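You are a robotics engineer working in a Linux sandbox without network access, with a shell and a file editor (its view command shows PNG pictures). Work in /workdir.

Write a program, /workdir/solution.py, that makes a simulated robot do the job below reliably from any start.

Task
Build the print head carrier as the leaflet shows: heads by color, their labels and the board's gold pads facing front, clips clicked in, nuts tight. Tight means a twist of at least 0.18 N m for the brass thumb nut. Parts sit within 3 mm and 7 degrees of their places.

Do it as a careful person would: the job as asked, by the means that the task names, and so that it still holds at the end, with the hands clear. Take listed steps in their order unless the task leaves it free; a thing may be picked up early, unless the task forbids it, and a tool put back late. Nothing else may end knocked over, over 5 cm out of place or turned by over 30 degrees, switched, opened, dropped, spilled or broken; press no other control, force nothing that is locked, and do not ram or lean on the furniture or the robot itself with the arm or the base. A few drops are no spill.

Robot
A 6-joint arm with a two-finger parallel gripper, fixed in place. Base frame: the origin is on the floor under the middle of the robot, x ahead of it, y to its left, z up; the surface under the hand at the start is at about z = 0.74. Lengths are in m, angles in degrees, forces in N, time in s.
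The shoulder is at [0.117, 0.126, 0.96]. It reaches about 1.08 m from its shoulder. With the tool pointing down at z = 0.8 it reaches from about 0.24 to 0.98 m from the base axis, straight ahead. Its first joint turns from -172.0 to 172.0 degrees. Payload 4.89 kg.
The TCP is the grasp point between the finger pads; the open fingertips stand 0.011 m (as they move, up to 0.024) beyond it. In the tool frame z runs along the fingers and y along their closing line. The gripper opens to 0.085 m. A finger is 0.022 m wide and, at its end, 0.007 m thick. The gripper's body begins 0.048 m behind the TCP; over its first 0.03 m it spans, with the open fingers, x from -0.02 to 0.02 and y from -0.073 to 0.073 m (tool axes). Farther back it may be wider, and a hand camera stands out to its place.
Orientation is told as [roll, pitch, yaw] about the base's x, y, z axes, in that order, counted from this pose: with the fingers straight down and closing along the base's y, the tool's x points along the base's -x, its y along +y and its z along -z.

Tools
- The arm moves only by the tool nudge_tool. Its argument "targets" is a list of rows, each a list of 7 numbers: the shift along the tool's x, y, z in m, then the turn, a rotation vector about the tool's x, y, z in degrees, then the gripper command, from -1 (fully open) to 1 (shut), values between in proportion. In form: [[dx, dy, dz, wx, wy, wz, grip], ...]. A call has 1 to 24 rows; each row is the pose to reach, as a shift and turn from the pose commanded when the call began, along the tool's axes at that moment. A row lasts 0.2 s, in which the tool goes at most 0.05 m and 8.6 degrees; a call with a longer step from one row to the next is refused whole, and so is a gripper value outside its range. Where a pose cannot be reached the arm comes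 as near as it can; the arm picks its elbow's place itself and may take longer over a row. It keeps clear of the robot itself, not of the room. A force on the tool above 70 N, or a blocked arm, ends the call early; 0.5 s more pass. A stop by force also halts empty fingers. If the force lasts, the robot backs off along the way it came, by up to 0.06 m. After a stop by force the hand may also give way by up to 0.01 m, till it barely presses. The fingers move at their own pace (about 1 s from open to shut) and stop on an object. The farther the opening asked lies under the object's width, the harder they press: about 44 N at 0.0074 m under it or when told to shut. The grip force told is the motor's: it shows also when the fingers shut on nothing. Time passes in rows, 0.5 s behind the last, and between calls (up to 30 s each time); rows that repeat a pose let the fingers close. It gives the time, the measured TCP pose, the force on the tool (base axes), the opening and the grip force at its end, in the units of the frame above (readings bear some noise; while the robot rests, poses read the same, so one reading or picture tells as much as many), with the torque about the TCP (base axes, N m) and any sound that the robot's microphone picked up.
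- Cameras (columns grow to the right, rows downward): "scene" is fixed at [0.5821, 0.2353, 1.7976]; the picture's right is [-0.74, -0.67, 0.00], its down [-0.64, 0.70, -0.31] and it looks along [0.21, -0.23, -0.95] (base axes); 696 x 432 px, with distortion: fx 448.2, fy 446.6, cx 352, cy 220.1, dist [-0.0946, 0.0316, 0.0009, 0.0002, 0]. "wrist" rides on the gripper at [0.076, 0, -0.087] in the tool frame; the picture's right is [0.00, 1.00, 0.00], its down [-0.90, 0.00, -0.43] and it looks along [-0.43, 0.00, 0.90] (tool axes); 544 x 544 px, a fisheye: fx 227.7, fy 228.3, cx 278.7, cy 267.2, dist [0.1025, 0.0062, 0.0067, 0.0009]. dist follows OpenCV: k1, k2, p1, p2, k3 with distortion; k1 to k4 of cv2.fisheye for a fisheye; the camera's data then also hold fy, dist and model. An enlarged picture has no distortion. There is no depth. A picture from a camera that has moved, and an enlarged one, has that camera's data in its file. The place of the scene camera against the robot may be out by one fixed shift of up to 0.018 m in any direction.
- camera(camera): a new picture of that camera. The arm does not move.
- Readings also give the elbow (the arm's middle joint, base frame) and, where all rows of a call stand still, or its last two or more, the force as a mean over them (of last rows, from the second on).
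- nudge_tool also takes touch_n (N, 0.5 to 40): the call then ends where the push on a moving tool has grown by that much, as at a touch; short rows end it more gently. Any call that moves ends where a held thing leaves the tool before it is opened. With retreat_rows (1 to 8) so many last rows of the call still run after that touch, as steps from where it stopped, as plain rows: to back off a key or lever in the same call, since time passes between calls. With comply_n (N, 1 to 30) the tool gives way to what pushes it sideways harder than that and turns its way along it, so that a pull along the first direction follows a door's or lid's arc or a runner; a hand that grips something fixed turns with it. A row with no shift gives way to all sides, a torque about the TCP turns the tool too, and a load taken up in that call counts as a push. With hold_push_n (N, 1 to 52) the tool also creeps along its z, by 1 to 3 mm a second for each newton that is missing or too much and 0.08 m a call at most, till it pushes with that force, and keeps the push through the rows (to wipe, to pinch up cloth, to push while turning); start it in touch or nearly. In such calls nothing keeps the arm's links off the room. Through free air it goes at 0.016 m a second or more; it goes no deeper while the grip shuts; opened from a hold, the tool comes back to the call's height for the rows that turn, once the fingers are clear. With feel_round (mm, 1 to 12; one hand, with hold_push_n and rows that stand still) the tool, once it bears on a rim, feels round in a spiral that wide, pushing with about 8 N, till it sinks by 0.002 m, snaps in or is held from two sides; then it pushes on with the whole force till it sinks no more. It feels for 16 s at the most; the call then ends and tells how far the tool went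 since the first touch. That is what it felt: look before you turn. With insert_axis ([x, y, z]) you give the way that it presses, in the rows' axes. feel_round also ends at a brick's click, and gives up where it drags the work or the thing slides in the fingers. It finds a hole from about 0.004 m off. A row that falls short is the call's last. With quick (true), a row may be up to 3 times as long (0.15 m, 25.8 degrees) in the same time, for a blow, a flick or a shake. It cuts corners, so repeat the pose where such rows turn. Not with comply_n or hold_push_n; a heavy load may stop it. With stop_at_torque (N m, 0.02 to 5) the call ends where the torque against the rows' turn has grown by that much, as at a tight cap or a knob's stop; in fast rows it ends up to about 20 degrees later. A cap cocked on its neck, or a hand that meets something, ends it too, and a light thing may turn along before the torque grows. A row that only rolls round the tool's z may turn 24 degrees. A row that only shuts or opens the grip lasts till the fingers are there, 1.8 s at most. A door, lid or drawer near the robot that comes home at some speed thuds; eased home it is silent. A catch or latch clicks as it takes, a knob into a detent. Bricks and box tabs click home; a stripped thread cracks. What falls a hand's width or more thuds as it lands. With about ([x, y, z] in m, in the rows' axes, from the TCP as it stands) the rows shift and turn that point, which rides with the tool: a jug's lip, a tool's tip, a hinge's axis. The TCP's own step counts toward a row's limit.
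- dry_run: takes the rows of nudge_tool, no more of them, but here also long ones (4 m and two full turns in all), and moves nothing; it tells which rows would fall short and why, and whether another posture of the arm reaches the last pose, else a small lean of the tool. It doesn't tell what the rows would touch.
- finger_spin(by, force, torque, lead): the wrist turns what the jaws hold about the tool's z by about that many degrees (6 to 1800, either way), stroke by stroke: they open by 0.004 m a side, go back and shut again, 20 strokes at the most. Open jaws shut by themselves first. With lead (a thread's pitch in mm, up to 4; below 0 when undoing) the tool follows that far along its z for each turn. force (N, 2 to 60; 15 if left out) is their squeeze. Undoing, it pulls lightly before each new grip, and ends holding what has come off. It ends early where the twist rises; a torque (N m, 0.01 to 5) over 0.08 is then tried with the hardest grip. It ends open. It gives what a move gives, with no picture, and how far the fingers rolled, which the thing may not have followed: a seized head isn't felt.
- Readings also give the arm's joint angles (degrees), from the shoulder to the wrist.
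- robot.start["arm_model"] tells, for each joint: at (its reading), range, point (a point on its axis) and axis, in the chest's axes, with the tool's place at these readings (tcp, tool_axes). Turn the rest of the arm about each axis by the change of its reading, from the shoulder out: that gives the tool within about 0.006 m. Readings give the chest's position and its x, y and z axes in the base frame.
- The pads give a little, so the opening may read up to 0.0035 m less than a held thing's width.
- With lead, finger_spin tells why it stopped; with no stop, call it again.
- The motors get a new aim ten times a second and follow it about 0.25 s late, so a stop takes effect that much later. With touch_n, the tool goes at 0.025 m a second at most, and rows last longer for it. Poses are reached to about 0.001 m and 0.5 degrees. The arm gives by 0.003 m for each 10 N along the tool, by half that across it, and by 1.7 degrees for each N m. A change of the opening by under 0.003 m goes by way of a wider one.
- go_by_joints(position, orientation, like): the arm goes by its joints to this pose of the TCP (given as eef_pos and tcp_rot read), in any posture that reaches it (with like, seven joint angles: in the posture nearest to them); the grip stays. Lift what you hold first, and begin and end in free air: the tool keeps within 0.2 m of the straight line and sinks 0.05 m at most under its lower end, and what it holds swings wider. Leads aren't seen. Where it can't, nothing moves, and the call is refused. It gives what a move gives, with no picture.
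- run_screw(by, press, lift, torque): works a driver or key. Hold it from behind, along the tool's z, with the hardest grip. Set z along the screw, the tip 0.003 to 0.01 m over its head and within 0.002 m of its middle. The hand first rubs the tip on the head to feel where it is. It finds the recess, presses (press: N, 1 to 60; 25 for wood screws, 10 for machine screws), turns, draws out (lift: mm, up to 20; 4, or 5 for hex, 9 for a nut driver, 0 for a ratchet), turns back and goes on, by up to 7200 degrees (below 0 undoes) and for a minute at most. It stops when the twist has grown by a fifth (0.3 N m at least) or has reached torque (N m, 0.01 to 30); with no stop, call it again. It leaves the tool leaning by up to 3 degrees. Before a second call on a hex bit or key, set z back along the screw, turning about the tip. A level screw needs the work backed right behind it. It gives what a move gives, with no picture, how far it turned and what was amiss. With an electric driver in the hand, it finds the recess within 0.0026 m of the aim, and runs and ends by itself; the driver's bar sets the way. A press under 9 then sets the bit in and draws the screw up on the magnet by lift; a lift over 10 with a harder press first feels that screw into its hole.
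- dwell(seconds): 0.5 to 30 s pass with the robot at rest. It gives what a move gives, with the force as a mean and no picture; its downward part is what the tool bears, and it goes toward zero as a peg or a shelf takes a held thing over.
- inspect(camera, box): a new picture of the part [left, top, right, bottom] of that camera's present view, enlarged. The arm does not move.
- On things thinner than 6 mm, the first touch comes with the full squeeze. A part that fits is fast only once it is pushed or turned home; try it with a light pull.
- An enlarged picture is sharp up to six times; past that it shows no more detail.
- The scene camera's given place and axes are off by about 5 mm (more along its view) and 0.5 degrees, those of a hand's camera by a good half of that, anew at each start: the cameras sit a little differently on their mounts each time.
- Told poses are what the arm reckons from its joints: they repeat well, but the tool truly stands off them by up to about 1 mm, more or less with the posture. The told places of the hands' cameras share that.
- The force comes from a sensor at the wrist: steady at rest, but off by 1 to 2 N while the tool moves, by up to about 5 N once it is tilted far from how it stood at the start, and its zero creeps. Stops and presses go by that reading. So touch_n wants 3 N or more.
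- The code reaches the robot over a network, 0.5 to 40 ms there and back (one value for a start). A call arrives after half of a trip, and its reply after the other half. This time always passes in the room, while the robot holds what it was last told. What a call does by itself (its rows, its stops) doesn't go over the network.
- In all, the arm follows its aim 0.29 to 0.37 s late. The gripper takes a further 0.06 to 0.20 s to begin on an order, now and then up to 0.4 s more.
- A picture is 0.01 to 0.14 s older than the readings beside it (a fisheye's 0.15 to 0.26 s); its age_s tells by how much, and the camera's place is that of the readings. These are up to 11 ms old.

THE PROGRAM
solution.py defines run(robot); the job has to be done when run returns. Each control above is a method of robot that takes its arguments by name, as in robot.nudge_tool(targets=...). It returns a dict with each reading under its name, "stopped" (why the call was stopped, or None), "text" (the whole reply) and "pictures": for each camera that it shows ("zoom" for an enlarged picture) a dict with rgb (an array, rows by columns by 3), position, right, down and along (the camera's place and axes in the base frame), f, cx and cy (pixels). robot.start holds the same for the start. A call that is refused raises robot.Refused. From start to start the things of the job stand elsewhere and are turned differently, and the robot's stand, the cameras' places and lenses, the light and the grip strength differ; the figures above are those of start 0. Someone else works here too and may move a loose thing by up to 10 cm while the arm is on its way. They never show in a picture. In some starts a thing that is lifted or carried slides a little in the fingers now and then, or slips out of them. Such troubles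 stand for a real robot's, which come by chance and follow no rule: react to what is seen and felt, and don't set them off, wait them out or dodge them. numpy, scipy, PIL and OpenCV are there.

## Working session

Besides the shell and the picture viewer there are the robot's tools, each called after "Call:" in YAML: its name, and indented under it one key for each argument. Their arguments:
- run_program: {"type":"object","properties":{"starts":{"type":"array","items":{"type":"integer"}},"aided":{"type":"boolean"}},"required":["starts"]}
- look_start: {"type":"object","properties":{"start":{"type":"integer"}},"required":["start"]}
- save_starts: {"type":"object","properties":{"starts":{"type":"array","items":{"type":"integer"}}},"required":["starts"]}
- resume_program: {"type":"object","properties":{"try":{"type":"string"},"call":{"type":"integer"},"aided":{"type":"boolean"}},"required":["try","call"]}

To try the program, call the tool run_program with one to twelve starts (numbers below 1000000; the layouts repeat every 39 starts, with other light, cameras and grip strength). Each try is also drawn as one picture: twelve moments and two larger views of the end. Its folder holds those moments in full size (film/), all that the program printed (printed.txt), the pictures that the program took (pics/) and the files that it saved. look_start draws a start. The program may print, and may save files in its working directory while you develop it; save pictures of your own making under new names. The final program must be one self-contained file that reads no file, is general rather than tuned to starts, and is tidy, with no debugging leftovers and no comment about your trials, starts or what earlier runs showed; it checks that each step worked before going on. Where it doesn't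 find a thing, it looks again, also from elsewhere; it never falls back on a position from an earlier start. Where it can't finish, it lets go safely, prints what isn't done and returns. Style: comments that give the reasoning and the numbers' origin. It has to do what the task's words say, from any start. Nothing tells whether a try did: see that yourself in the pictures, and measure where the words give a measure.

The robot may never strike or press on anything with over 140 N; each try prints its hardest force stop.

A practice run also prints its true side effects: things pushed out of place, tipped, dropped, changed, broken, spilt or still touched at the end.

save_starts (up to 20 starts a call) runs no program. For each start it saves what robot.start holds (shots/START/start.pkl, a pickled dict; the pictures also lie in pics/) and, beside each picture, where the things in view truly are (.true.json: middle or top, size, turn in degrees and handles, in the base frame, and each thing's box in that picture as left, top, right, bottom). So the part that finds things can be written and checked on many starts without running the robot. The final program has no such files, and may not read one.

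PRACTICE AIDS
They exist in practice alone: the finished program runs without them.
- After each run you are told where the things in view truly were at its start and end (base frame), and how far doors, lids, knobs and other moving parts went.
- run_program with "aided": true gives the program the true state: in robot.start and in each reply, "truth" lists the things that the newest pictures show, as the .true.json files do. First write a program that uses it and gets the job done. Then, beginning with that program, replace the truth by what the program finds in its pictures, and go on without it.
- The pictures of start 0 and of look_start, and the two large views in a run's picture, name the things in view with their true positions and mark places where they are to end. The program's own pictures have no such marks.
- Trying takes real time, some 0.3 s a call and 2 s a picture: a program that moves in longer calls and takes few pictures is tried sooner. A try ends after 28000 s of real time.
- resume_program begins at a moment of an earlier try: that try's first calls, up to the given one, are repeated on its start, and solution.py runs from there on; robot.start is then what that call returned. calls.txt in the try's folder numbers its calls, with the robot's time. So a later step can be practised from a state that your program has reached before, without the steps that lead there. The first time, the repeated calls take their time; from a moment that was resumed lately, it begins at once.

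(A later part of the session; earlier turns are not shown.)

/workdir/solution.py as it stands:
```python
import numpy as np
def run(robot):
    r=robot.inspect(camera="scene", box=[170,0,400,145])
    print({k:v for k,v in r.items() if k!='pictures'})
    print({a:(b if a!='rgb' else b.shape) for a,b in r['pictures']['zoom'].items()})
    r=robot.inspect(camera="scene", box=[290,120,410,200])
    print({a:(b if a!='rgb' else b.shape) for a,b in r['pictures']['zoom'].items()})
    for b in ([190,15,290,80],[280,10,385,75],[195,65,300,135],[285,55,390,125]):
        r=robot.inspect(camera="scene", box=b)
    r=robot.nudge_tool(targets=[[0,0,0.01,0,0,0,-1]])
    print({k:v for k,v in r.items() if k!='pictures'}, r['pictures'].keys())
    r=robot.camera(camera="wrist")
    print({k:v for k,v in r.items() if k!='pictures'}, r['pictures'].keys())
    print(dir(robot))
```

View /workdir/dev/m0.png

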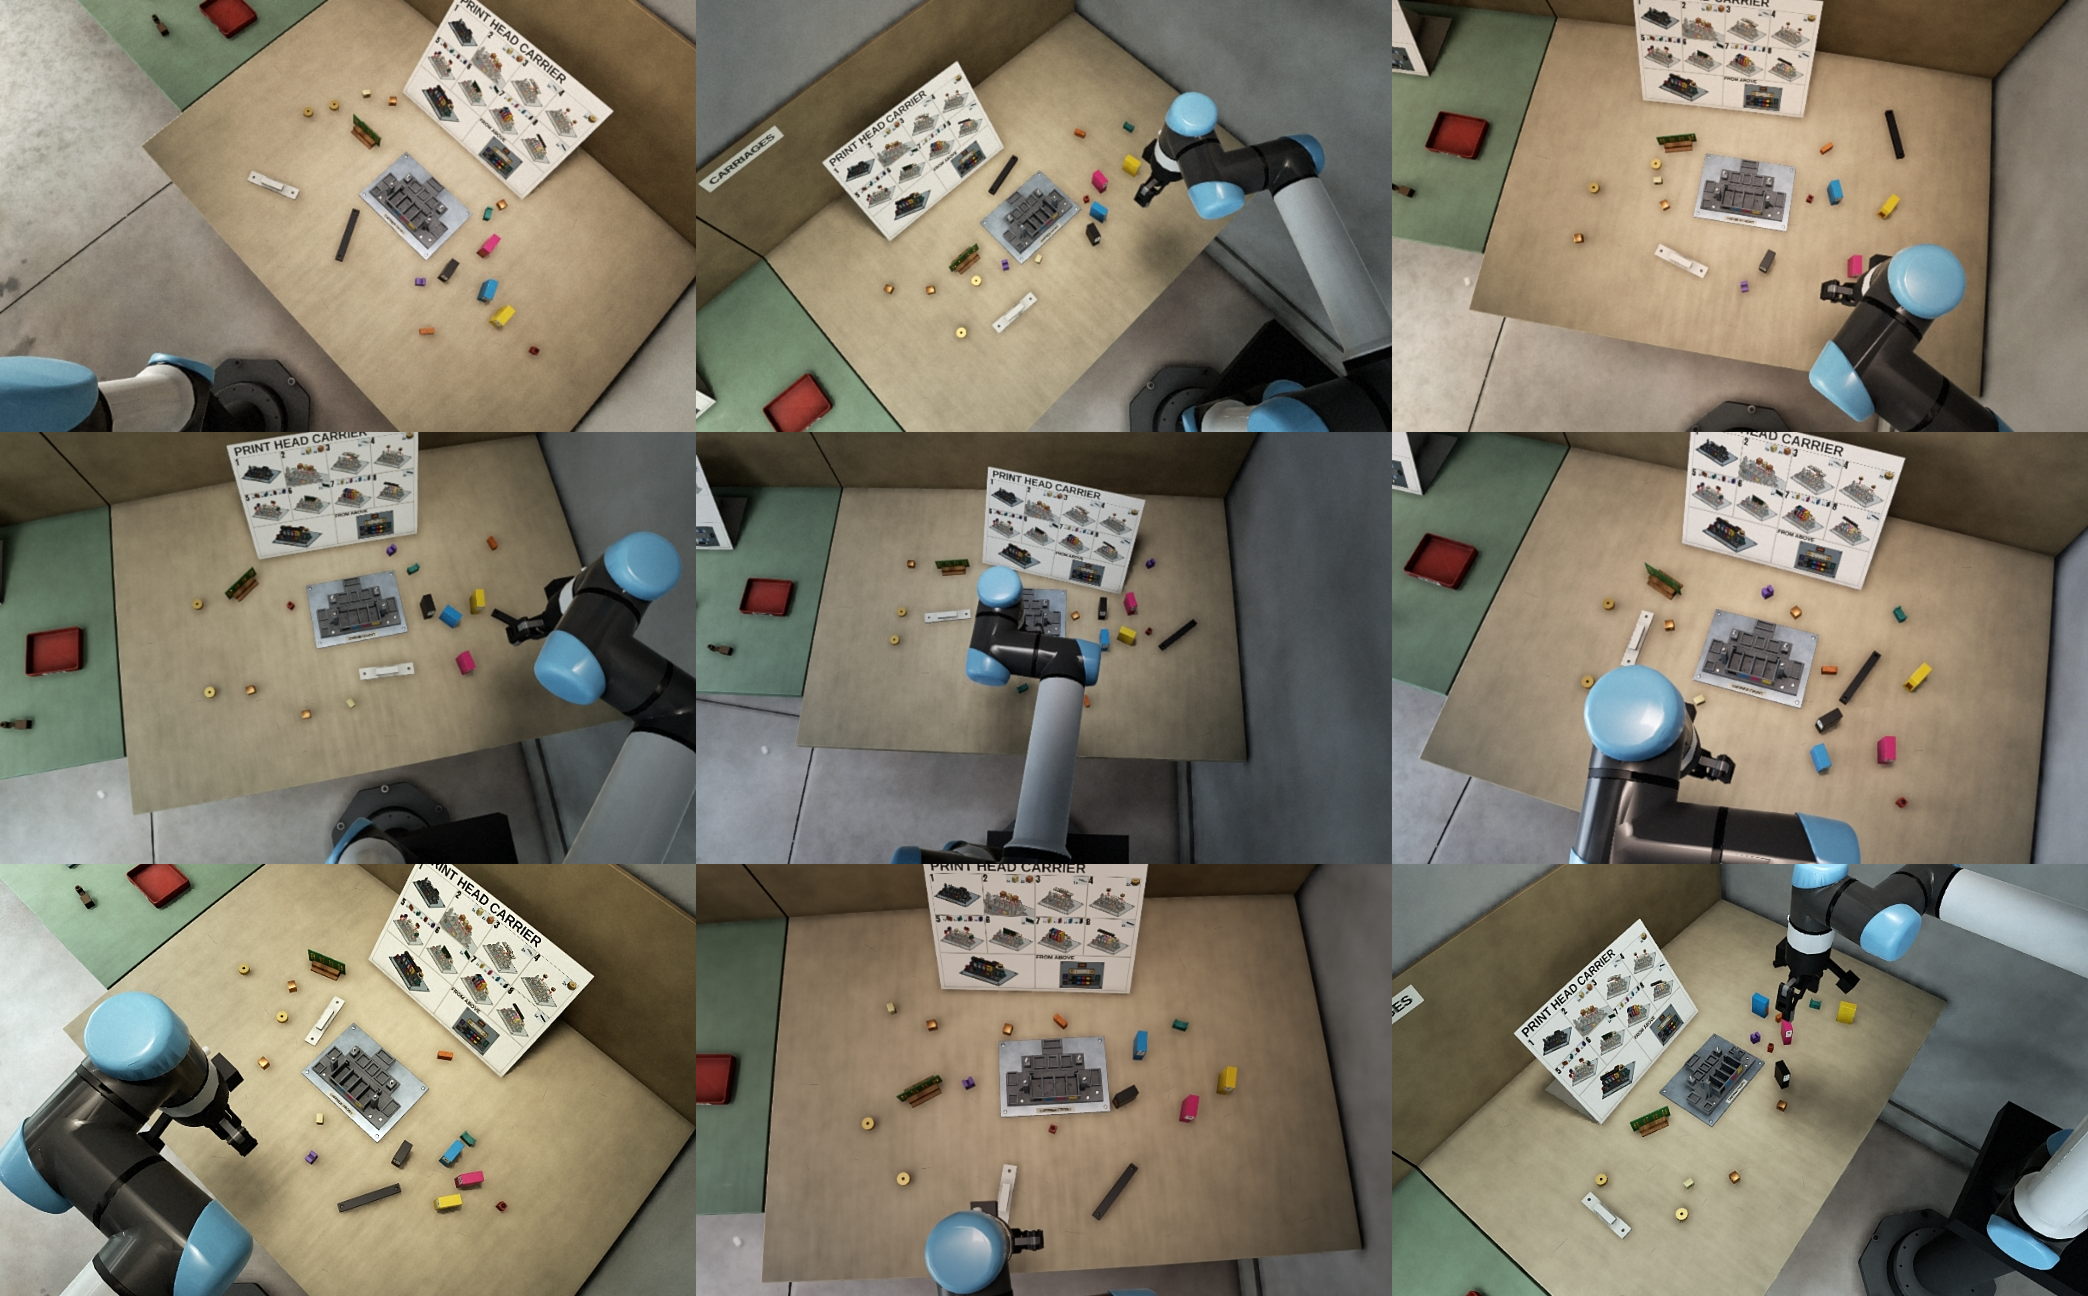

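View /workdir/dev/m1.png

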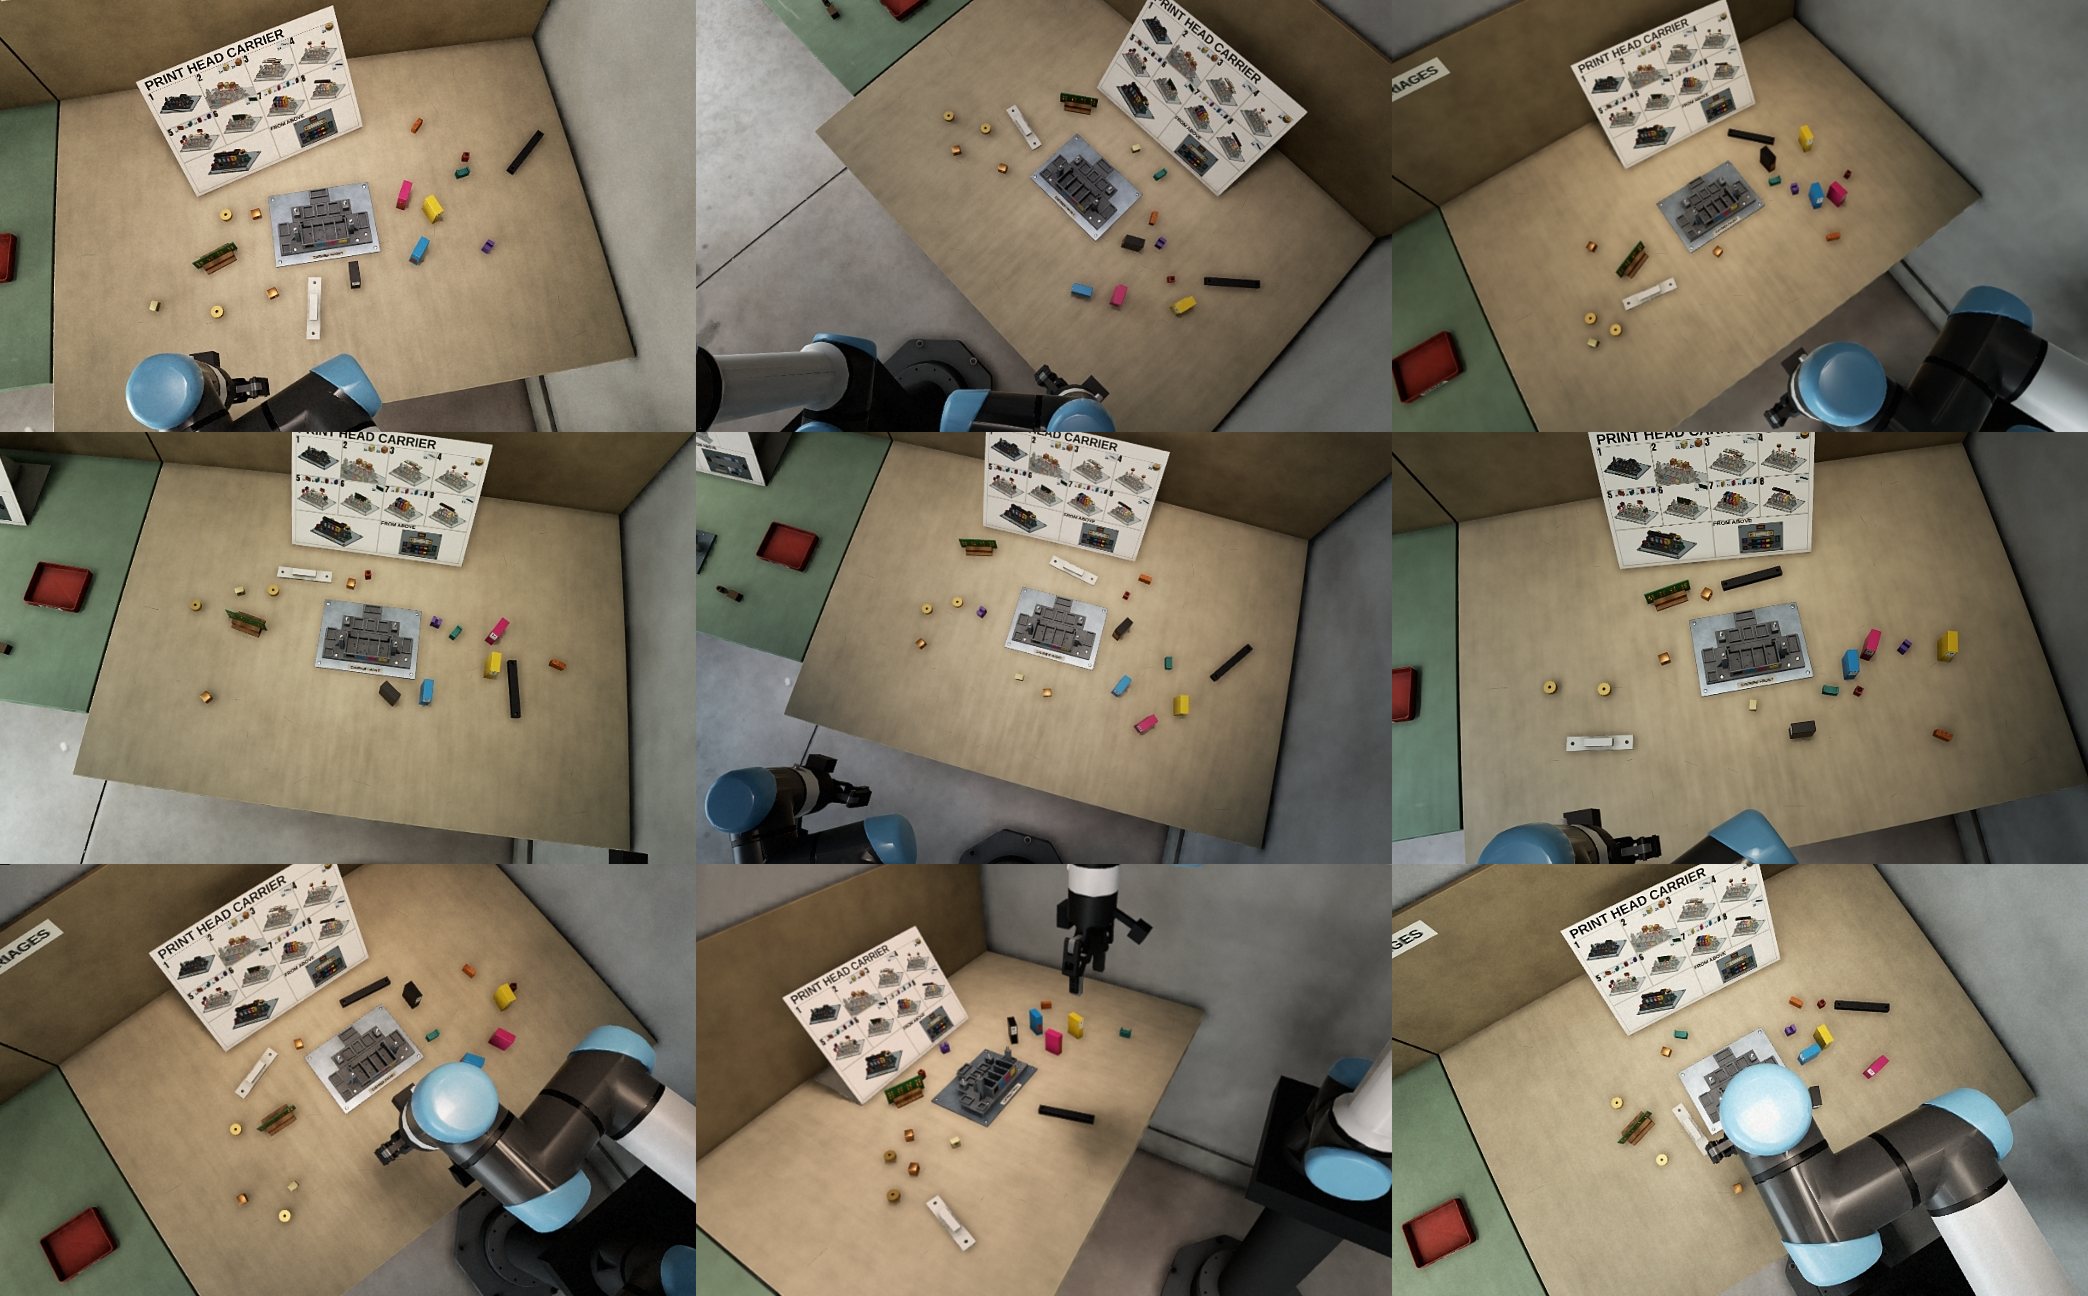

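```bash
cd /workdir; python3 - <<'EOF'
import json,pickle,numpy as np
from scipy.spatial.transform import Rotation as Ro
np.set_printoptions(precision=4,suppress=True,linewidth=200)
R0=np.diag([-1.,1,-1])
for s in range(20):
    st=pickle.load(open(f'shots/{s}/start.pkl','rb'))
    t=json.load(open(f'shots/{s}/pics/000_scene.true.json'))['things']
    P=np.array([x['centre'][:2] for x in t])
    r=np.hypot(P[:,0]-st['arm_model']['point'][0][0],P[:,1])
    D=np.linalg.norm(P[:,None]-P[None],axis=2)+np.eye(len(P))
    i,j=np.unravel_index(D.argmin(),D.shape)
    R=np.array(st['arm_model']['tool_axes']).T
    w=st['pictures']['wrist']
    print(s,'r',round(r.min(),3),round(r.max(),3),(r>0.915).sum(),t[r.argmax()]['name'],'| dmin',round(D.min(),3),t[i]['name'],t[j]['name'],'| x',P[:,0].min(),P[:,0].max(),'y',P[:,1].min(),P[:,1].max())
    print('    ',st['eef_pos'],st['tcp_rot'],st['chest position'],st['arm_model']['point'][0],R.T@(w['position']-st['eef_pos']),R.T@w['along'],R.T@w['right'],w['f'],w['cx'],w['cy'])
EOF
```

```text
0 r 0.558 0.967 4 encoder fork | dmin 0.05 belt anchor cyan print head | x 0.614 1.027 y -0.398 0.35
     [0.5557, -0.0762, 1.087] [0.0, -0.1, 0.1] [0.0001, -0.0001, 0.96] [0.06, 0.0, 0.0] [ 0.0757  0.0002 -0.0859] [-0.4305 -0.0009  0.9025] [0.0007 1.     0.0015] 227.7 278.7 267.2
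1 r 0.52 0.976 2 brass thumb nut | dmin 0.044 rod bearing rod bearing | x 0.57 0.968 y -0.302 0.528
     [0.5365, -0.1645, 1.0711] [0.0, 0.0, 0.0] [0.0001, 0.0, 0.96] [0.06, 0.0, 0.0] [ 0.0762  0.0007 -0.0863] [-0.4303 -0.0016  0.9027] [0.0001 1.     0.0019] 227.7 278.7 267.2
2 r 0.571 0.959 2 rod bearing | dmin 0.044 rod bearing cable clamp | x 0.589 0.97 y -0.367 0.433
     [0.4613, -0.3316, 1.1262] [-0.1, -0.1, -0.1] [-0.0001, -0.0001, 0.9599] [0.06, 0.0, 0.0] [ 0.0762  0.0008 -0.0859] [-0.4303  0.0005  0.9027] [ 0.0012  1.     -0.    ] 227.7 278.7 267.2
3 r 0.587 0.96 1 rod bearing | dmin 0.056 line sensor cyan print head | x 0.642 0.953 y -0.385 0.428
     [0.5523, -0.1211, 1.1251] [0.0, 0.0, 0.0] [0.0, 0.0001, 0.9601] [0.06, 0.0, 0.0] [ 0.0766 -0.0003 -0.0864] [-0.4303 -0.0008  0.9027] [0.0003 1.     0.0011] 227.7 278.7 267.2
4 r 0.523 0.992 1 latch bar | dmin 0.044 oil felt brass thumb nut | x 0.577 1.023 y -0.335 0.493
     [0.5478, -0.1182, 1.0998] [0.0, 0.0, 0.0] [0.0001, 0.0, 0.96] [0.06, 0.0, 0.0] [ 0.0767  0.0002 -0.0862] [-0.4308  0.0007  0.9024] [ 0.0001  1.     -0.0007] 227.7 278.7 267.2
5 r 0.422 0.843 0 belt anchor | dmin 0.061 black print head cyan print head | x 0.469 0.845 y -0.372 0.407
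     [0.4868, -0.2536, 1.11] [0.1, 0.1, 0.0] [0.0003, -0.0001, 0.96] [0.06, 0.0, 0.0] [ 0.0766 -0.0004 -0.0861] [-0.4298 -0.0006  0.903 ] [0.0005 1.     0.0009] 227.7 278.7 267.2
6 r 0.462 0.947 2 rod bearing | dmin 0.064 cyan print head yellow print head | x 0.509 0.935 y -0.37 0.432
     [0.5544, 0.078, 1.0717] [-0.1, 0.1, 0.0] [-0.0002, -0.0001, 0.9601] [0.06, 0.0, 0.0] [ 0.0762  0.0002 -0.0862] [-0.431  -0.0005  0.9024] [-0.      1.      0.0005] 227.7 278.7 267.2
7 r 0.47 0.863 0 contact board | dmin 0.066 belt anchor latch bar | x 0.494 0.884 y -0.18 0.51
     [0.4185, 0.1963, 1.0943] [0.0, 0.0, 0.0] [0.0, 0.0001, 0.9601] [0.06, 0.0, 0.0] [ 0.0765 -0.0004 -0.0862] [-0.4299  0.0008  0.9029] [ 0.0007  1.     -0.0006] 227.7 278.7 267.2
8 r 0.562 0.991 4 contact board | dmin 0.054 cable clamp cyan print head | x 0.607 0.973 y -0.223 0.565
     [0.5338, 0.1873, 1.1205] [0.0, 0.0, 0.0] [-0.0, -0.0001, 0.9602] [0.06, 0.0, 0.0] [ 0.0764 -0.0003 -0.0864] [-0.4295  0.0014  0.9031] [ 0.0008  1.     -0.0011] 227.7 278.7 267.2
9 r 0.551 1.056 5 oil felt | dmin 0.1 contact board encoder fork | x 0.609 1.031 y -0.295 0.456
     [0.5324, 0.1743, 1.0325] [0.0, 0.0, 0.0] [-0.0001, -0.0001, 0.9599] [0.06, 0.0, 0.0] [ 0.0758  0.0001 -0.086 ] [-0.4291 -0.0003  0.9033] [0.0008 1.     0.0007] 227.7 278.7 267.2
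10 r 0.565 0.921 1 brass thumb nut | dmin 0.051 encoder fork line sensor | x 0.604 0.868 y -0.371 0.536
     [0.6289, 0.0454, 1.0833] [0.1, 0.0, 0.0] [0.0001, -0.0, 0.96] [0.06, 0.0, 0.0] [ 0.0766  0.0008 -0.0858] [-0.4316 -0.0001  0.902 ] [-0.0005  1.     -0.0001] 227.7 278.7 267.2
11 r 0.54 0.917 1 belt anchor | dmin 0.041 line sensor cable clamp | x 0.575 0.966 y -0.38 0.496
     [0.4102, 0.3022, 1.0299] [0.0, 0.0, 0.0] [-0.0001, -0.0, 0.9602] [0.06, 0.0, 0.0] [ 0.0763 -0.0004 -0.0861] [-0.429   0.0004  0.9034] [-0.0002  1.     -0.0005] 227.7 278.7 267.2
12 r 0.564 0.924 1 contact board | dmin 0.064 encoder fork belt anchor | x 0.613 0.968 y -0.35 0.443
     [0.444, -0.229, 1.0479] [0.0, 0.0, 0.0] [-0.0001, 0.0002, 0.96] [0.06, 0.0, 0.0] [ 0.0762 -0.     -0.0862] [-0.4305 -0.0005  0.9026] [-0.0003  1.      0.0005] 227.7 278.7 267.2
13 r 0.549 0.968 1 rod bearing | dmin 0.053 cyan print head magenta print head | x 0.603 0.968 y -0.232 0.53
     [0.3706, 0.2325, 1.0434] [0.0, 0.0, 0.0] [-0.0, 0.0001, 0.9599] [0.06, 0.0, 0.0] [ 0.0758  0.0003 -0.0859] [-0.4316  0.0003  0.902 ] [-0.0008  1.     -0.0007] 227.7 278.7 267.2
14 r 0.62 0.939 4 brass thumb nut | dmin 0.046 rod bearing line sensor | x 0.621 0.966 y -0.323 0.531
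     [0.3675, -0.2501, 1.0715] [0.0, -0.1, 0.0] [-0.0002, 0.0001, 0.96] [0.06, 0.0, 0.0] [ 0.0768  0.0002 -0.0862] [-0.4306  0.0008  0.9026] [ 0.0006  1.     -0.0006] 227.7 278.7 267.2
15 r 0.632 1.012 4 contact board | dmin 0.069 brass thumb nut encoder fork | x 0.676 1.045 y -0.385 0.399
     [0.3928, 0.3523, 1.0186] [0.0, 0.1, 0.0] [0.0, 0.0, 0.9601] [0.06, 0.0, 0.0] [ 0.0772 -0.0002 -0.086 ] [-0.431  -0.0006  0.9024] [0.0002 1.     0.0006] 227.7 278.7 267.2
16 r 0.593 0.98 4 contact board | dmin 0.052 line sensor cyan print head | x 0.609 1.013 y -0.277 0.528
     [0.5108, 0.3694, 1.0551] [0.0, 0.0, 0.0] [-0.0, 0.0001, 0.96] [0.06, 0.0, 0.0] [ 0.0767  0.     -0.0861] [-0.4313  0.0005  0.9023] [ 0.0006  1.     -0.0002] 227.7 278.7 267.2
17 r 0.53 0.907 0 bearing cover | dmin 0.047 line sensor yellow print head | x 0.571 0.889 y -0.234 0.578
     [0.5473, 0.2339, 1.0849] [0.0, 0.0, 0.0] [0.0001, -0.0001, 0.9599] [0.06, 0.0, 0.0] [ 0.0769  0.0003 -0.0862] [-0.4295  0.      0.9031] [-0.0005  1.     -0.0002] 227.7 278.7 267.2
18 r 0.535 0.928 3 contact board | dmin 0.065 rod bearing brass thumb nut | x 0.58 0.986 y -0.262 0.477
     [0.5476, 0.1186, 1.1239] [0.0, 0.0, 0.0] [0.0, 0.0, 0.9598] [0.06, 0.0, 0.0] [ 0.0762  0.0005 -0.086 ] [-0.4302  0.0006  0.9028] [ 0.0008  1.     -0.0003] 227.7 278.7 267.2
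19 r 0.471 0.82 0 cable clamp | dmin 0.052 cyan print head yellow print head | x 0.492 0.87 y -0.289 0.334
     [0.5644, 0.1101, 1.1164] [0.0, 0.0, 0.0] [0.0002, 0.0, 0.96] [0.06, 0.0, 0.0] [ 0.0771  0.0002 -0.0861] [-0.4313 -0.0005  0.9022] [-0.0016  1.     -0.0003] 227.7 278.7 267.2
```

```bash
cd /workdir; cat > dev/lib0.py <<'EOF'
import numpy as np, cv2, pickle, os
from scipy.spatial.transform import Rotation as Rot
np.set_printoptions(precision=4,suppress=True,linewidth=200)
R0=np.diag([-1.,1.,-1.])
def rz(a): return Rot.from_euler('z',a,degrees=True).as_matrix()
def ry(a): return Rot.from_euler('y',a,degrees=True).as_matrix()
def rx(a): return Rot.from_euler('x',a,degrees=True).as_matrix()
def tool(yaw,lean=0): return rz(yaw)@ry(lean)@R0
def rd(r): return np.array(r['eef_pos']), Rot.from_euler('xyz',r['tcp_rot'],degrees=True).as_matrix()@R0
def yaw_of(R): return np.degrees(np.arctan2(-R[0,1],R[1,1]))
class Arm:
    def __init__(s,robot):
        s.robot=robot; s.r=robot.start; s.p,s.R=rd(s.r); s.g=-1; s.log=[]; s.yaw=yaw_of(s.R)
        s.lean=0
    def rows(s,poses,**kw):
        rows=[list(s.R.T@(p-s.p))+list(Rot.from_matrix(s.R.T@R).as_rotvec(degrees=True))+[g] for p,R,g in poses]
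        s.r=s.robot.nudge_tool(targets=[[float(x) for x in r] for r in rows],**kw)
        if s.r['stopped']:
            s.p,s.R=rd(s.r); print('STOP',s.r['text'])
        else: s.p,s.R=poses[-1][0].copy(),poses[-1][1].copy()
        s.g=poses[-1][2]
        return s.r
    def go(s,p,yaw=None,lean=None,g=None,step=0.045,hold=0,**kw):
        p=np.array(p,float); yaw=s.yaw if yaw is None else yaw; lean=s.lean if lean is None else lean; g=s.g if g is None else g
        n=int(max(1,np.ceil(max(np.linalg.norm(p-s.p)/step,np.hypot(yaw-s.yaw,lean-s.lean)/8))))
        p0,y0,l0=s.p.copy(),s.yaw,s.lean
        P=[(p0+(p-p0)*k/n,tool(y0+(yaw-y0)*k/n,l0+(lean-l0)*k/n),g) for k in range(1,n+1)]
        P+=[P[-1]]*hold
        for i in range(0,len(P),18):
            s.rows(P[i:i+18],**kw)
            if s.r['stopped']: break
        s.yaw,s.lean=yaw,lean
        return s.r
    def err(s):
        p,R=rd(s.r); return (p-s.p)*1000, Rot.from_matrix(R@s.R.T).as_rotvec(degrees=True)
    def box(s,P,half):
        w=s.robot.start['pictures']['wrist']
        c=s.R.T@(np.array(P)-s.p)-np.array([0.0765,0,-0.0862])
        v=np.array([c[1],-0.9027*c[0]-0.4303*c[2],-0.4303*c[0]+0.9027*c[2]])
        th=np.arctan2(np.hypot(v[0],v[1]),v[2]); k=w['dist']
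        d=th*(1+k[0]*th**2+k[1]*th**4+k[2]*th**6+k[3]*th**8)/max(np.hypot(v[0],v[1]),1e-9)
        u,vv=w['cx']+w['f']*d*v[0],w['cy']+w['fy']*d*v[1]
        return [int(u-half),int(vv-half),int(u+half),int(vv+half)]
    def shot(s,P,half,tag=''):
        r=s.robot.inspect(camera='wrist',box=s.box(P,half))
        z=r['pictures']['zoom']
        s.log.append(dict(tag=tag,pic=z,p=s.p.copy(),R=s.R.copy(),read=rd(s.r),opening=s.r['opening'],truth=r.get('truth')))
        return z
    def save(s,name='log.pkl'):
        pickle.dump(s.log,open(name,'wb'))
def truth(r,name): return [t for t in r['truth'] if t['name']==name]
EOF
cat > dev/e1.py <<'EOF'
def run(robot):
    print(os.getcwd())
    A=Arm(robot)
    C=np.array([0.835,0.105,0.76])
    A.go([0.72,0.1,0.92],0,g=-1); print(A.err())
    for yaw,dz,back in [(0,0.14,0.0),(0,0.10,0.07),(90,0.14,0.0),(90,0.10,0.07),(160,0.14,0.04),(0,0.2,-0.07),(-90,0.14,0.0),(-90,0.10,0.07),(-160,0.14,0.04)]:
        p=C+np.array([0,0,dz])-rz(yaw)@np.array([back,0,0])
        A.go(p,yaw); print(yaw,A.err(),A.r['joint angles'])
        A.go(p,yaw); print(yaw,A.err())
        z=A.shot(C,120,'carrier')
        print({a:(b if a!='rgb' else b.shape) for a,b in z.items()})
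    robot.camera(camera='wrist')
    A.save()
EOF
cat dev/lib0.py dev/e1.py > solution.py
```

```text
(no output)
```

Call:
run_program:
  starts: [1]

```text
start 1: the program ran to its end; ended at 31 s after 30 calls; force stops 0; side effects: none; picture: runs/004_start1/film.png
truly, at the start (base frame, m): rod bearing middle [0.661, 0.113, 0.75], turned -130.0 degrees; rod bearing middle [0.617, 0.119, 0.75], turned -171.0 degrees; oil felt middle [0.782, 0.528, 0.75], turned -118.0 degrees; bearing cover middle [0.635, 0.314, 0.749], turned -161.0 degrees; contact board middle [0.833, 0.337, 0.769], turned -66.0 degrees; brass thumb nut middle [0.732, 0.408, 0.748], turned -81.0 degrees; brass thumb nut middle [0.891, 0.512, 0.748], turned -118.0 degrees; encoder fork middle [0.968, -0.228, 0.753], turned -107.0 degrees; line sensor middle [0.703, 0.09, 0.754], turned 135.0 degrees; cable clamp middle [0.57, 0.103, 0.752], turned -173.0 degrees; belt anchor middle [0.716, -0.302, 0.751], turned 60.0 degrees; black print head middle [0.849, -0.107, 0.772], turned -66.0 degrees; cyan print head middle [0.701, -0.076, 0.772], turned 99.0 degrees; magenta print head middle [0.799, -0.167, 0.772], turned -132.0 degrees; yellow print head middle [0.676, -0.192, 0.772], turned -131.0 degrees; latch bar middle [0.882, -0.049, 0.747], turned -174.0 degrees
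truly, at the end (base frame, m): rod bearing middle [0.661, 0.113, 0.75], turned -130.0 degrees; rod bearing middle [0.617, 0.119, 0.75], turned -171.0 degrees; oil felt middle [0.782, 0.528, 0.75], turned -118.0 degrees; bearing cover middle [0.635, 0.314, 0.749], turned -161.0 degrees; contact board middle [0.833, 0.337, 0.769], turned -66.0 degrees; brass thumb nut middle [0.732, 0.408, 0.748], turned -81.0 degrees; brass thumb nut middle [0.891, 0.512, 0.748], turned -118.0 degrees; encoder fork middle [0.968, -0.228, 0.753], turned -107.0 degrees; line sensor middle [0.703, 0.09, 0.754], turned 135.0 degrees; cable clamp middle [0.57, 0.103, 0.752], turned -173.0 degrees; belt anchor middle [0.716, -0.302, 0.751], turned 60.0 degrees; black print head middle [0.849, -0.107, 0.772], turned -66.0 degrees; cyan print head middle [0.701, -0.076, 0.772], turned 99.0 degrees; magenta print head middle [0.799, -0.167, 0.772], turned -132.0 degrees; yellow print head middle [0.676, -0.192, 0.772], turned -131.0 degrees; latch bar middle [0.882, -0.049, 0.747], turned -174.0 degrees
.1, -97.5]
90 (array([-0.2,  0.6, -0.5]), array([-0.2002,  0.1998,  0.0997]))
{'position': array([ 0.8348, -0.0398,  0.9458]), 'right': array([-1.    , -0.0026,  0.0032]), 'down': array([-0.001 ,  0.9049,  0.4254]), 'along': array([-0.0039,  0.4254, -0.9049]), 'f': 416.9, 'cx': 273.7, 'cy': 147.8, 'age_s': 0.255, 'rgb': (544, 544, 3)}
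160 (array([-0.3877,  0.1808, -0.2   ]), array([-0.188 ,  0.0682,  0.1   ])) [-3.0, 50.0, 0.0, 53.5, 103.4, 90.2, -163.0]
160 (array([-0.3877,  0.0808,  0.    ]), array([-0.0939,  0.0343, -0.1   ]))
{'position': array([0.9438, 0.0659, 0.986 ]), 'right': array([-0.3425, -0.9395,  0.0047]), 'down': array([-0.8474,  0.3111,  0.4304]), 'along': array([-0.4057,  0.1434, -0.9027]), 'f': 446.3, 'cx': 273.6, 'cy': 254.3, 'age_s': 0.248, 'rgb': (544, 544, 3)}
0 (array([-0.4,  0.4,  0.1]), array([-0.2   , -0.0003,  0.2   ])) [-1.9, 55.1, 0.0, 35.0, 90.2, 90.2, -2.1]
0 (array([-0.3,  0.3,  0.1]), array([-0.2   , -0.0005,  0.3   ]))
{'position': array([0.828 , 0.1057, 1.0463]), 'right': array([-0.0056,  1.    , -0.0057]), 'down': array([0.9025, 0.0075, 0.4306]), 'along': array([ 0.4306, -0.0027, -0.9025]), 'f': 376.2, 'cx': 273.6, 'cy': 499.5, 'age_s': 0.258, 'rgb': (544, 544, 3)}
-90 (array([-0.1, -0.2, -0.2]), array([-0.0002, -0.1   , -0.2   ])) [-2.2, 44.4, 0.0, 63.7, 108.2, 90.0, 88.0]
-90 (array([ 0. , -0.2, -0.2]), array([0., 0., 0.]))
{'position': array([0.8349, 0.1816, 0.9858]), 'right': array([ 1.    , -0.0002,  0.0004]), 'down': array([-0.0004, -0.9017,  0.4322]), 'along': array([ 0.0002, -0.4322, -0.9018]), 'f': 433.7, 'cx': 273.6, 'cy': 340.0, 'age_s': 0.24, 'rgb': (544, 544, 3)}
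-90 (array([-0.2,  0. ,  0.5]), array([-0.1, -0. , -0. ])) [3.1, 48.2, 0.0, 62.8, 111.0, 90.1, 93.1]
-90 (array([ 0.2,  0.6, -0.3]), array([0., 0., 0.]))
{'position': array([0.835 , 0.2524, 0.9456]), 'right': array([1.    , 0.0002, 0.0007]), 'down': array([-0.0001, -0.9018,  0.4322]), 'along': array([ 0.0007, -0.4322, -0.9018]), 'f': 416.9, 'cx': 273.7, 'cy': 147.8, 'age_s': 0.237, 'rgb': (544, 544, 3)}
-160 (array([-0.3877,  0.0192, -0.1   ]), array([ 0.1282, -0.0597,  0.1001])) [-1.1, 50.4, 0.0, 52.6, 103.1, 89.9, 158.7]
-160 (array([-0.0877,  0.2192,  0.    ]), array([ 0.0344, -0.0939,  0.3   ]))
{'position': array([0.9439, 0.1457, 0.9862]), 'right': array([ 0.3471, -0.9378,  0.0014]), 'down': array([-0.8472, -0.3129,  0.4294]), 'along': array([-0.4023, -0.1502, -0.9031]), 'f': 446.3, 'cx': 273.6, 'cy': 254.3, 'age_s': 0.24, 'rgb': (544, 544, 3)}
```

```bash
cd /workdir; ls runs/004_start1 runs/004_start1/pics; cut -c1-200 runs/004_start1/printed.txt | grep -v position; cat > dev/mont.py <<'EOF'
import sys
from PIL import Image
out=sys.argv[1]; n=int(sys.argv[2]); fs=sys.argv[3:]
ims=[Image.open(f).convert('RGB') for f in fs]
W=max(i.width for i in ims);H=max(i.height for i in ims)
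m=Image.new('RGB',(W*n,H*((len(ims)+n-1)//n)))
for k,i in enumerate(ims): m.paste(i,((k%n)*W,(k//n)*H))
m.save(out)
EOF
python3 dev/mont.py dev/m.png 3 runs/004_start1/pics/*zoom.png
```

```text
runs/004_start1:
calls.txt
film
film.png
log.pkl
pics
printed.txt
solution.py

runs/004_start1/pics:
000_scene.json
000_scene.png
000_wrist.json
000_wrist.png
004_zoom.json
004_zoom.png
008_zoom.json
008_zoom.png
011_zoom.json
011_zoom.png
015_zoom.json
015_zoom.png
018_zoom.json
018_zoom.png
023_zoom.json
023_zoom.png
027_zoom.json
027_zoom.png
030_zoom.json
030_zoom.png
034_zoom.json
034_zoom.png
035_wrist.json
035_wrist.png
/workdir/runs/004_start1
(array([ 0.4,  0.6, -0.7]), array([-0.1   ,  0.1   ,  0.0001]))
0 (array([ 0.8,  0.6, -0.1]), array([-0.1   ,  0.2   ,  0.0002])) [-2.1, 44.7, 0.0, 63.1, 107.6, 90.1, -2.1]
0 (array([-0.1,  0.4, -0.4]), array([0., 0., 0.]))
0 (array([-0.5,  0.5, -0.3]), array([ 0. , -0.1,  0. ])) [-2.3, 37.6, 0.0, 82.3, 120.0, 90.0, -2.3]
0 (array([-0.2,  0.6, -0.2]), array([0., 0., 0.]))
90 (array([0.5, 0.6, 0. ]), array([-0.2003,  0.1997,  0.1997])) [-2.0, 44.6, 0.0, 63.2, 107.6, 90.2, -92.3]
90 (array([0.5, 0.5, 0.1]), array([-0.2002,  0.1998,  0.0997]))
90 (array([-0.2,  0.4, -0.7]), array([-0.0002,  0.2   ,  0.1   ])) [-7.3, 45.8, 0.0, 67.5, 113.1, 90.1, -97.5]
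90 (array([-0.2,  0.6, -0.5]), array([-0.2002,  0.1998,  0.0997]))
160 (array([-0.3877,  0.1808, -0.2   ]), array([-0.188 ,  0.0682,  0.1   ])) [-3.0, 50.0, 0.0, 53.5, 103.4, 90.2, -163.0]
160 (array([-0.3877,  0.0808,  0.    ]), array([-0.0939,  0.0343, -0.1   ]))
0 (array([-0.4,  0.4,  0.1]), array([-0.2   , -0.0003,  0.2   ])) [-1.9, 55.1, 0.0, 35.0, 90.2, 90.2, -2.1]
0 (array([-0.3,  0.3,  0.1]), array([-0.2   , -0.0005,  0.3   ]))
-90 (array([-0.1, -0.2, -0.2]), array([-0.0002, -0.1   , -0.2   ])) [-2.2, 44.4, 0.0, 63.7, 108.2, 90.0, 88.0]
-90 (array([ 0. , -0.2, -0.2]), array([0., 0., 0.]))
-90 (array([-0.2,  0. ,  0.5]), array([-0.1, -0. , -0. ])) [3.1, 48.2, 0.0, 62.8, 111.0, 90.1, 93.1]
-90 (array([ 0.2,  0.6, -0.3]), array([0., 0., 0.]))
-160 (array([-0.3877,  0.0192, -0.1   ]), array([ 0.1282, -0.0597,  0.1001])) [-1.1, 50.4, 0.0, 52.6, 103.1, 89.9, 158.7]
-160 (array([-0.0877,  0.2192,  0.    ]), array([ 0.0344, -0.0939,  0.3   ]))
```

View /workdir/dev/m.png

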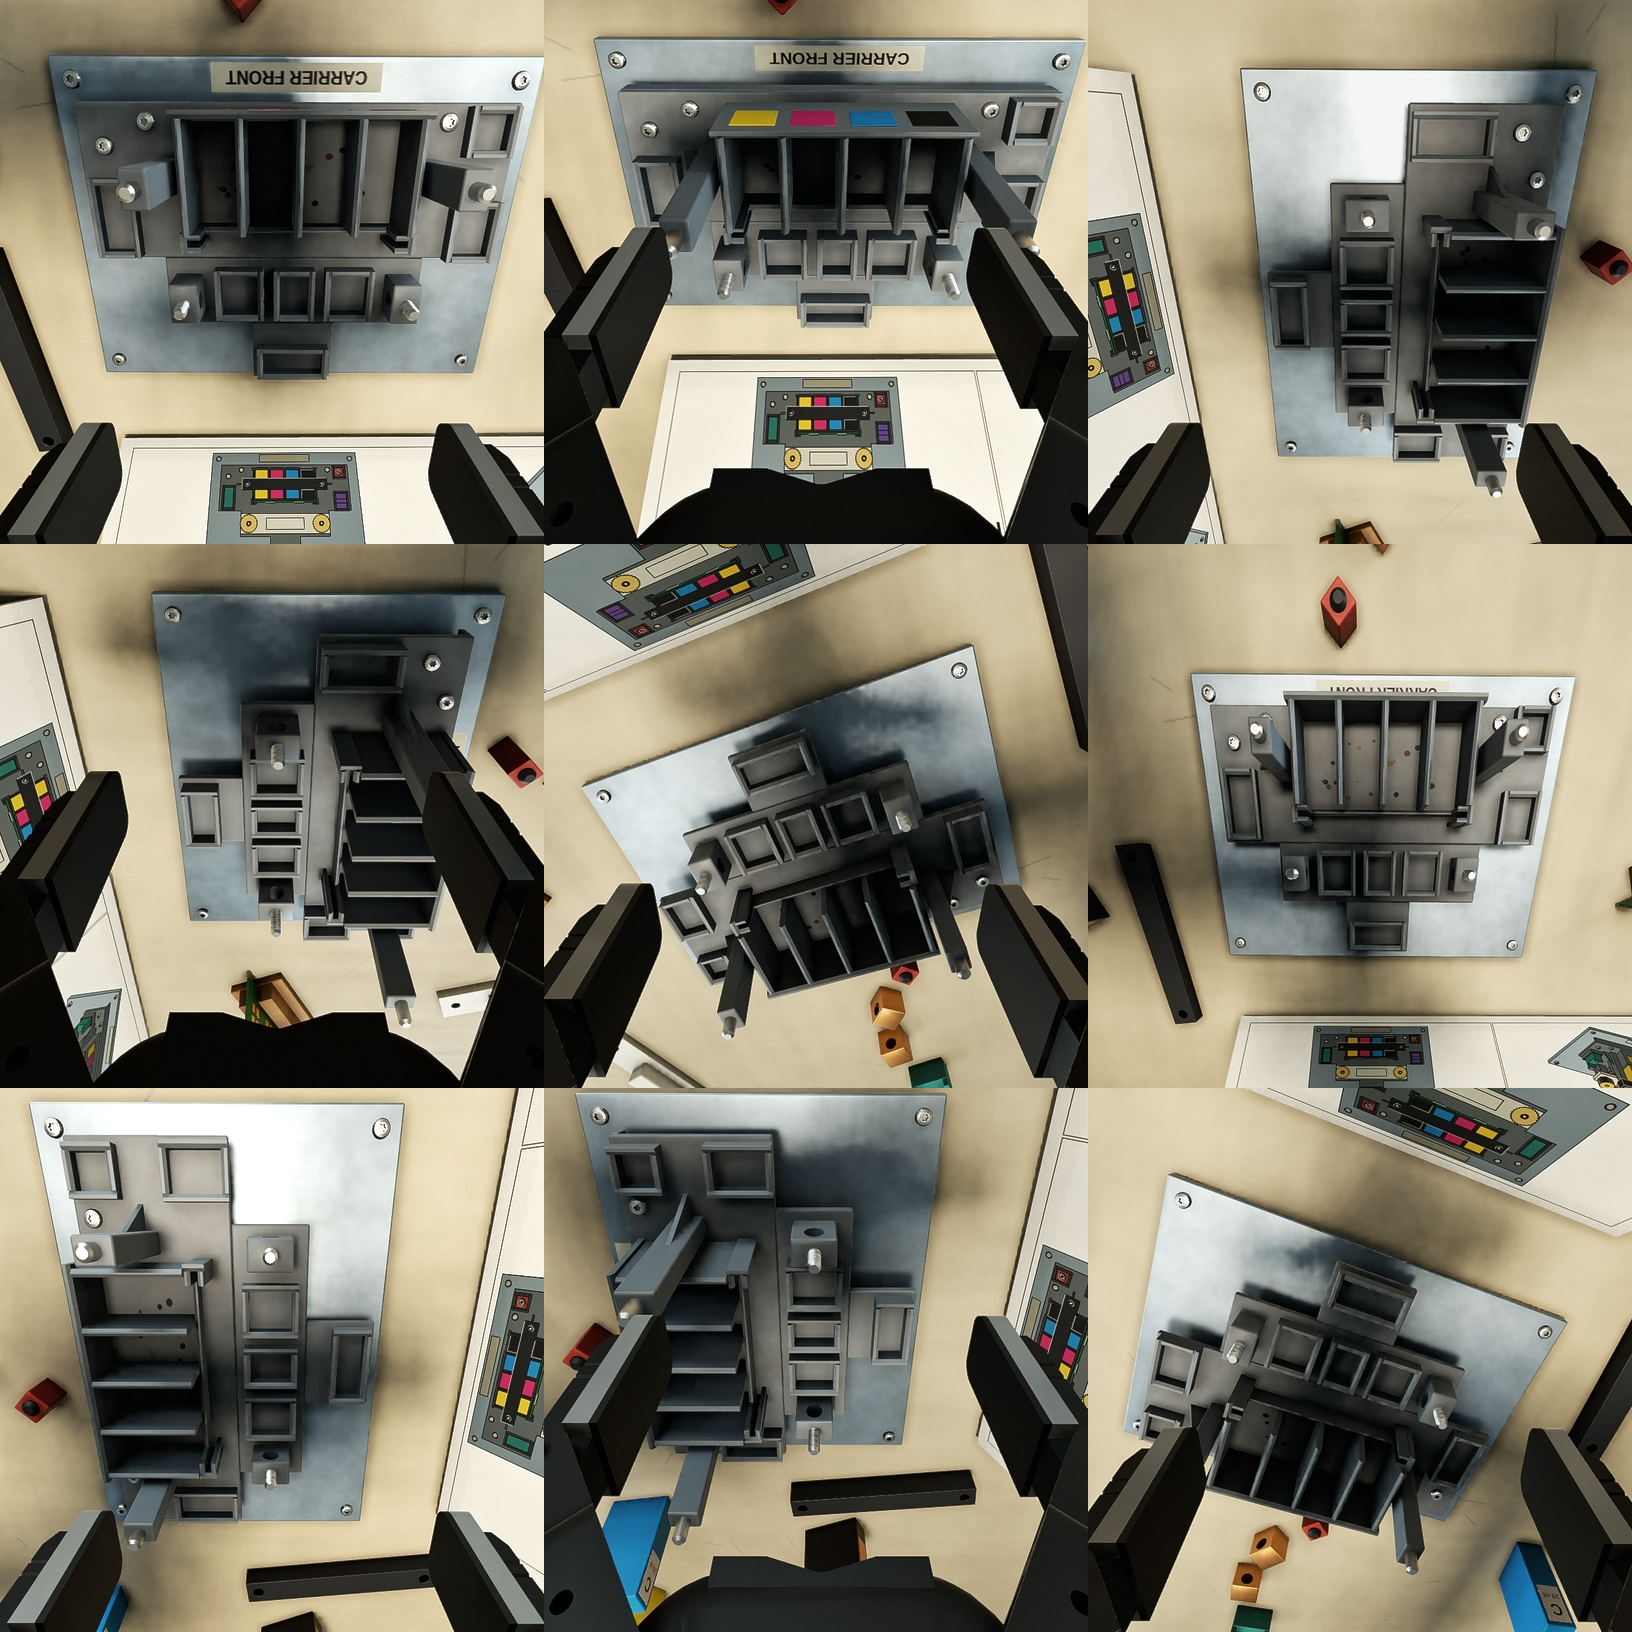

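```bash
cd /workdir; cat > dev/e2.py <<'EOF'
import json
def run(robot):
    A=Arm(robot)
    T=robot.start['truth']
    A.go([0.65,0.1,0.95],0,g=-1)
    seen=set()
    for t in T:
        if t['name'] in seen or t['name'] in('magenta print head','yellow print head'): continue
        seen.add(t['name'])
        C=np.array(t['centre']); az=np.degrees(np.arctan2(C[1],C[0]))-10
        ys=sorted([((t['yaw']+a-az+180)%360-180)+az for a in (30,120,210,300)])
        ys=[np.clip(y,az-165,az+165) for y in ys]
        if abs(ys[-1]-A.yaw)<abs(ys[0]-A.yaw): ys=ys[::-1]
        for y in ys:
            p=np.array([C[0],C[1],0.835])-rz(y)@np.array([0.055,0,0])
            if np.linalg.norm(p-A.p)>0.15:
                A.go([A.p[0],A.p[1],0.89]); A.go([p[0],p[1],0.89],y)
            A.go(p,y,hold=2)
            A.shot(C,46 if max(t['size'])<0.05 else 60 if max(t['size'])<0.1 else 90,t['name'])
    A.save()
EOF
cat dev/lib0.py dev/e2.py > solution.py
```

```text
(no output)
```

Call:
run_program:
  starts: [5]
  aided: true

```text
start 5: the program ran to its end; ended at 192 s after 117 calls; force stops 0; side effects: none; picture: runs/005_start5/film.png
truly, at the start (base frame, m): rod bearing middle [0.552, 0.303, 0.75], turned 7.0 degrees; rod bearing middle [0.469, 0.181, 0.75], turned 2.0 degrees; oil felt middle [0.476, 0.073, 0.75], turned 114.0 degrees; bearing cover middle [0.537, -0.027, 0.749], turned -94.0 degrees; contact board middle [0.821, 0.288, 0.769], turned -54.0 degrees; brass thumb nut middle [0.564, 0.401, 0.748], turned 20.0 degrees; brass thumb nut middle [0.793, 0.407, 0.748], turned -12.0 degrees; encoder fork middle [0.845, -0.104, 0.753], turned -154.0 degrees; line sensor middle [0.745, 0.175, 0.754], turned -47.0 degrees; cable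 clamp middle [0.784, -0.147, 0.752], turned -160.0 degrees; belt anchor middle [0.818, -0.368, 0.751], turned 14.0 degrees; black print head middle [0.671, -0.155, 0.772], turned -87.0 degrees; cyan print head middle [0.636, -0.205, 0.772], turned -49.0 degrees; magenta print head middle [0.517, -0.213, 0.772], turned -80.0 degrees; yellow print head middle [0.661, -0.279, 0.772], turned -100.0 degrees; latch bar middle [0.593, -0.372, 0.747], turned -130.0 degrees
truly, at the end (base frame, m): rod bearing middle [0.552, 0.303, 0.75], turned 7.0 degrees; rod bearing middle [0.469, 0.181, 0.75], turned 2.0 degrees; oil felt middle [0.476, 0.073, 0.75], turned 114.0 degrees; bearing cover middle [0.537, -0.027, 0.749], turned -94.0 degrees; contact board middle [0.821, 0.288, 0.769], turned -54.0 degrees; brass thumb nut middle [0.564, 0.401, 0.748], turned 20.0 degrees; brass thumb nut middle [0.793, 0.407, 0.748], turned -12.0 degrees; encoder fork middle [0.845, -0.104, 0.753], turned -154.0 degrees; line sensor middle [0.745, 0.175, 0.754], turned -47.0 degrees; cable clamp middle [0.784, -0.147, 0.752], turned -160.0 degrees; belt anchor middle [0.818, -0.368, 0.751], turned 14.0 degrees; black print head middle [0.671, -0.155, 0.772], turned -87.0 degrees; cyan print head middle [0.636, -0.205, 0.772], turned -49.0 degrees; magenta print head middle [0.517, -0.213, 0.772], turned -80.0 degrees; yellow print head middle [0.661, -0.279, 0.772], turned -100.0 degrees; latch bar middle [0.593, -0.372, 0.747], turned -130.0 degrees
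```

```bash
cd /workdir; ls runs; f=(runs/005_start5/pics/*zoom.png); echo ${#f[@]}; python3 dev/mont.py dev/m0.png 4 ${f[@]:0:16}; python3 dev/mont.py dev/m1.png 4 ${f[@]:16:16}; python3 dev/mont.py dev/m2.png 4 ${f[@]:32:16}
```

```text
002_start1
003_start1
004_start1
005_start5
48
```

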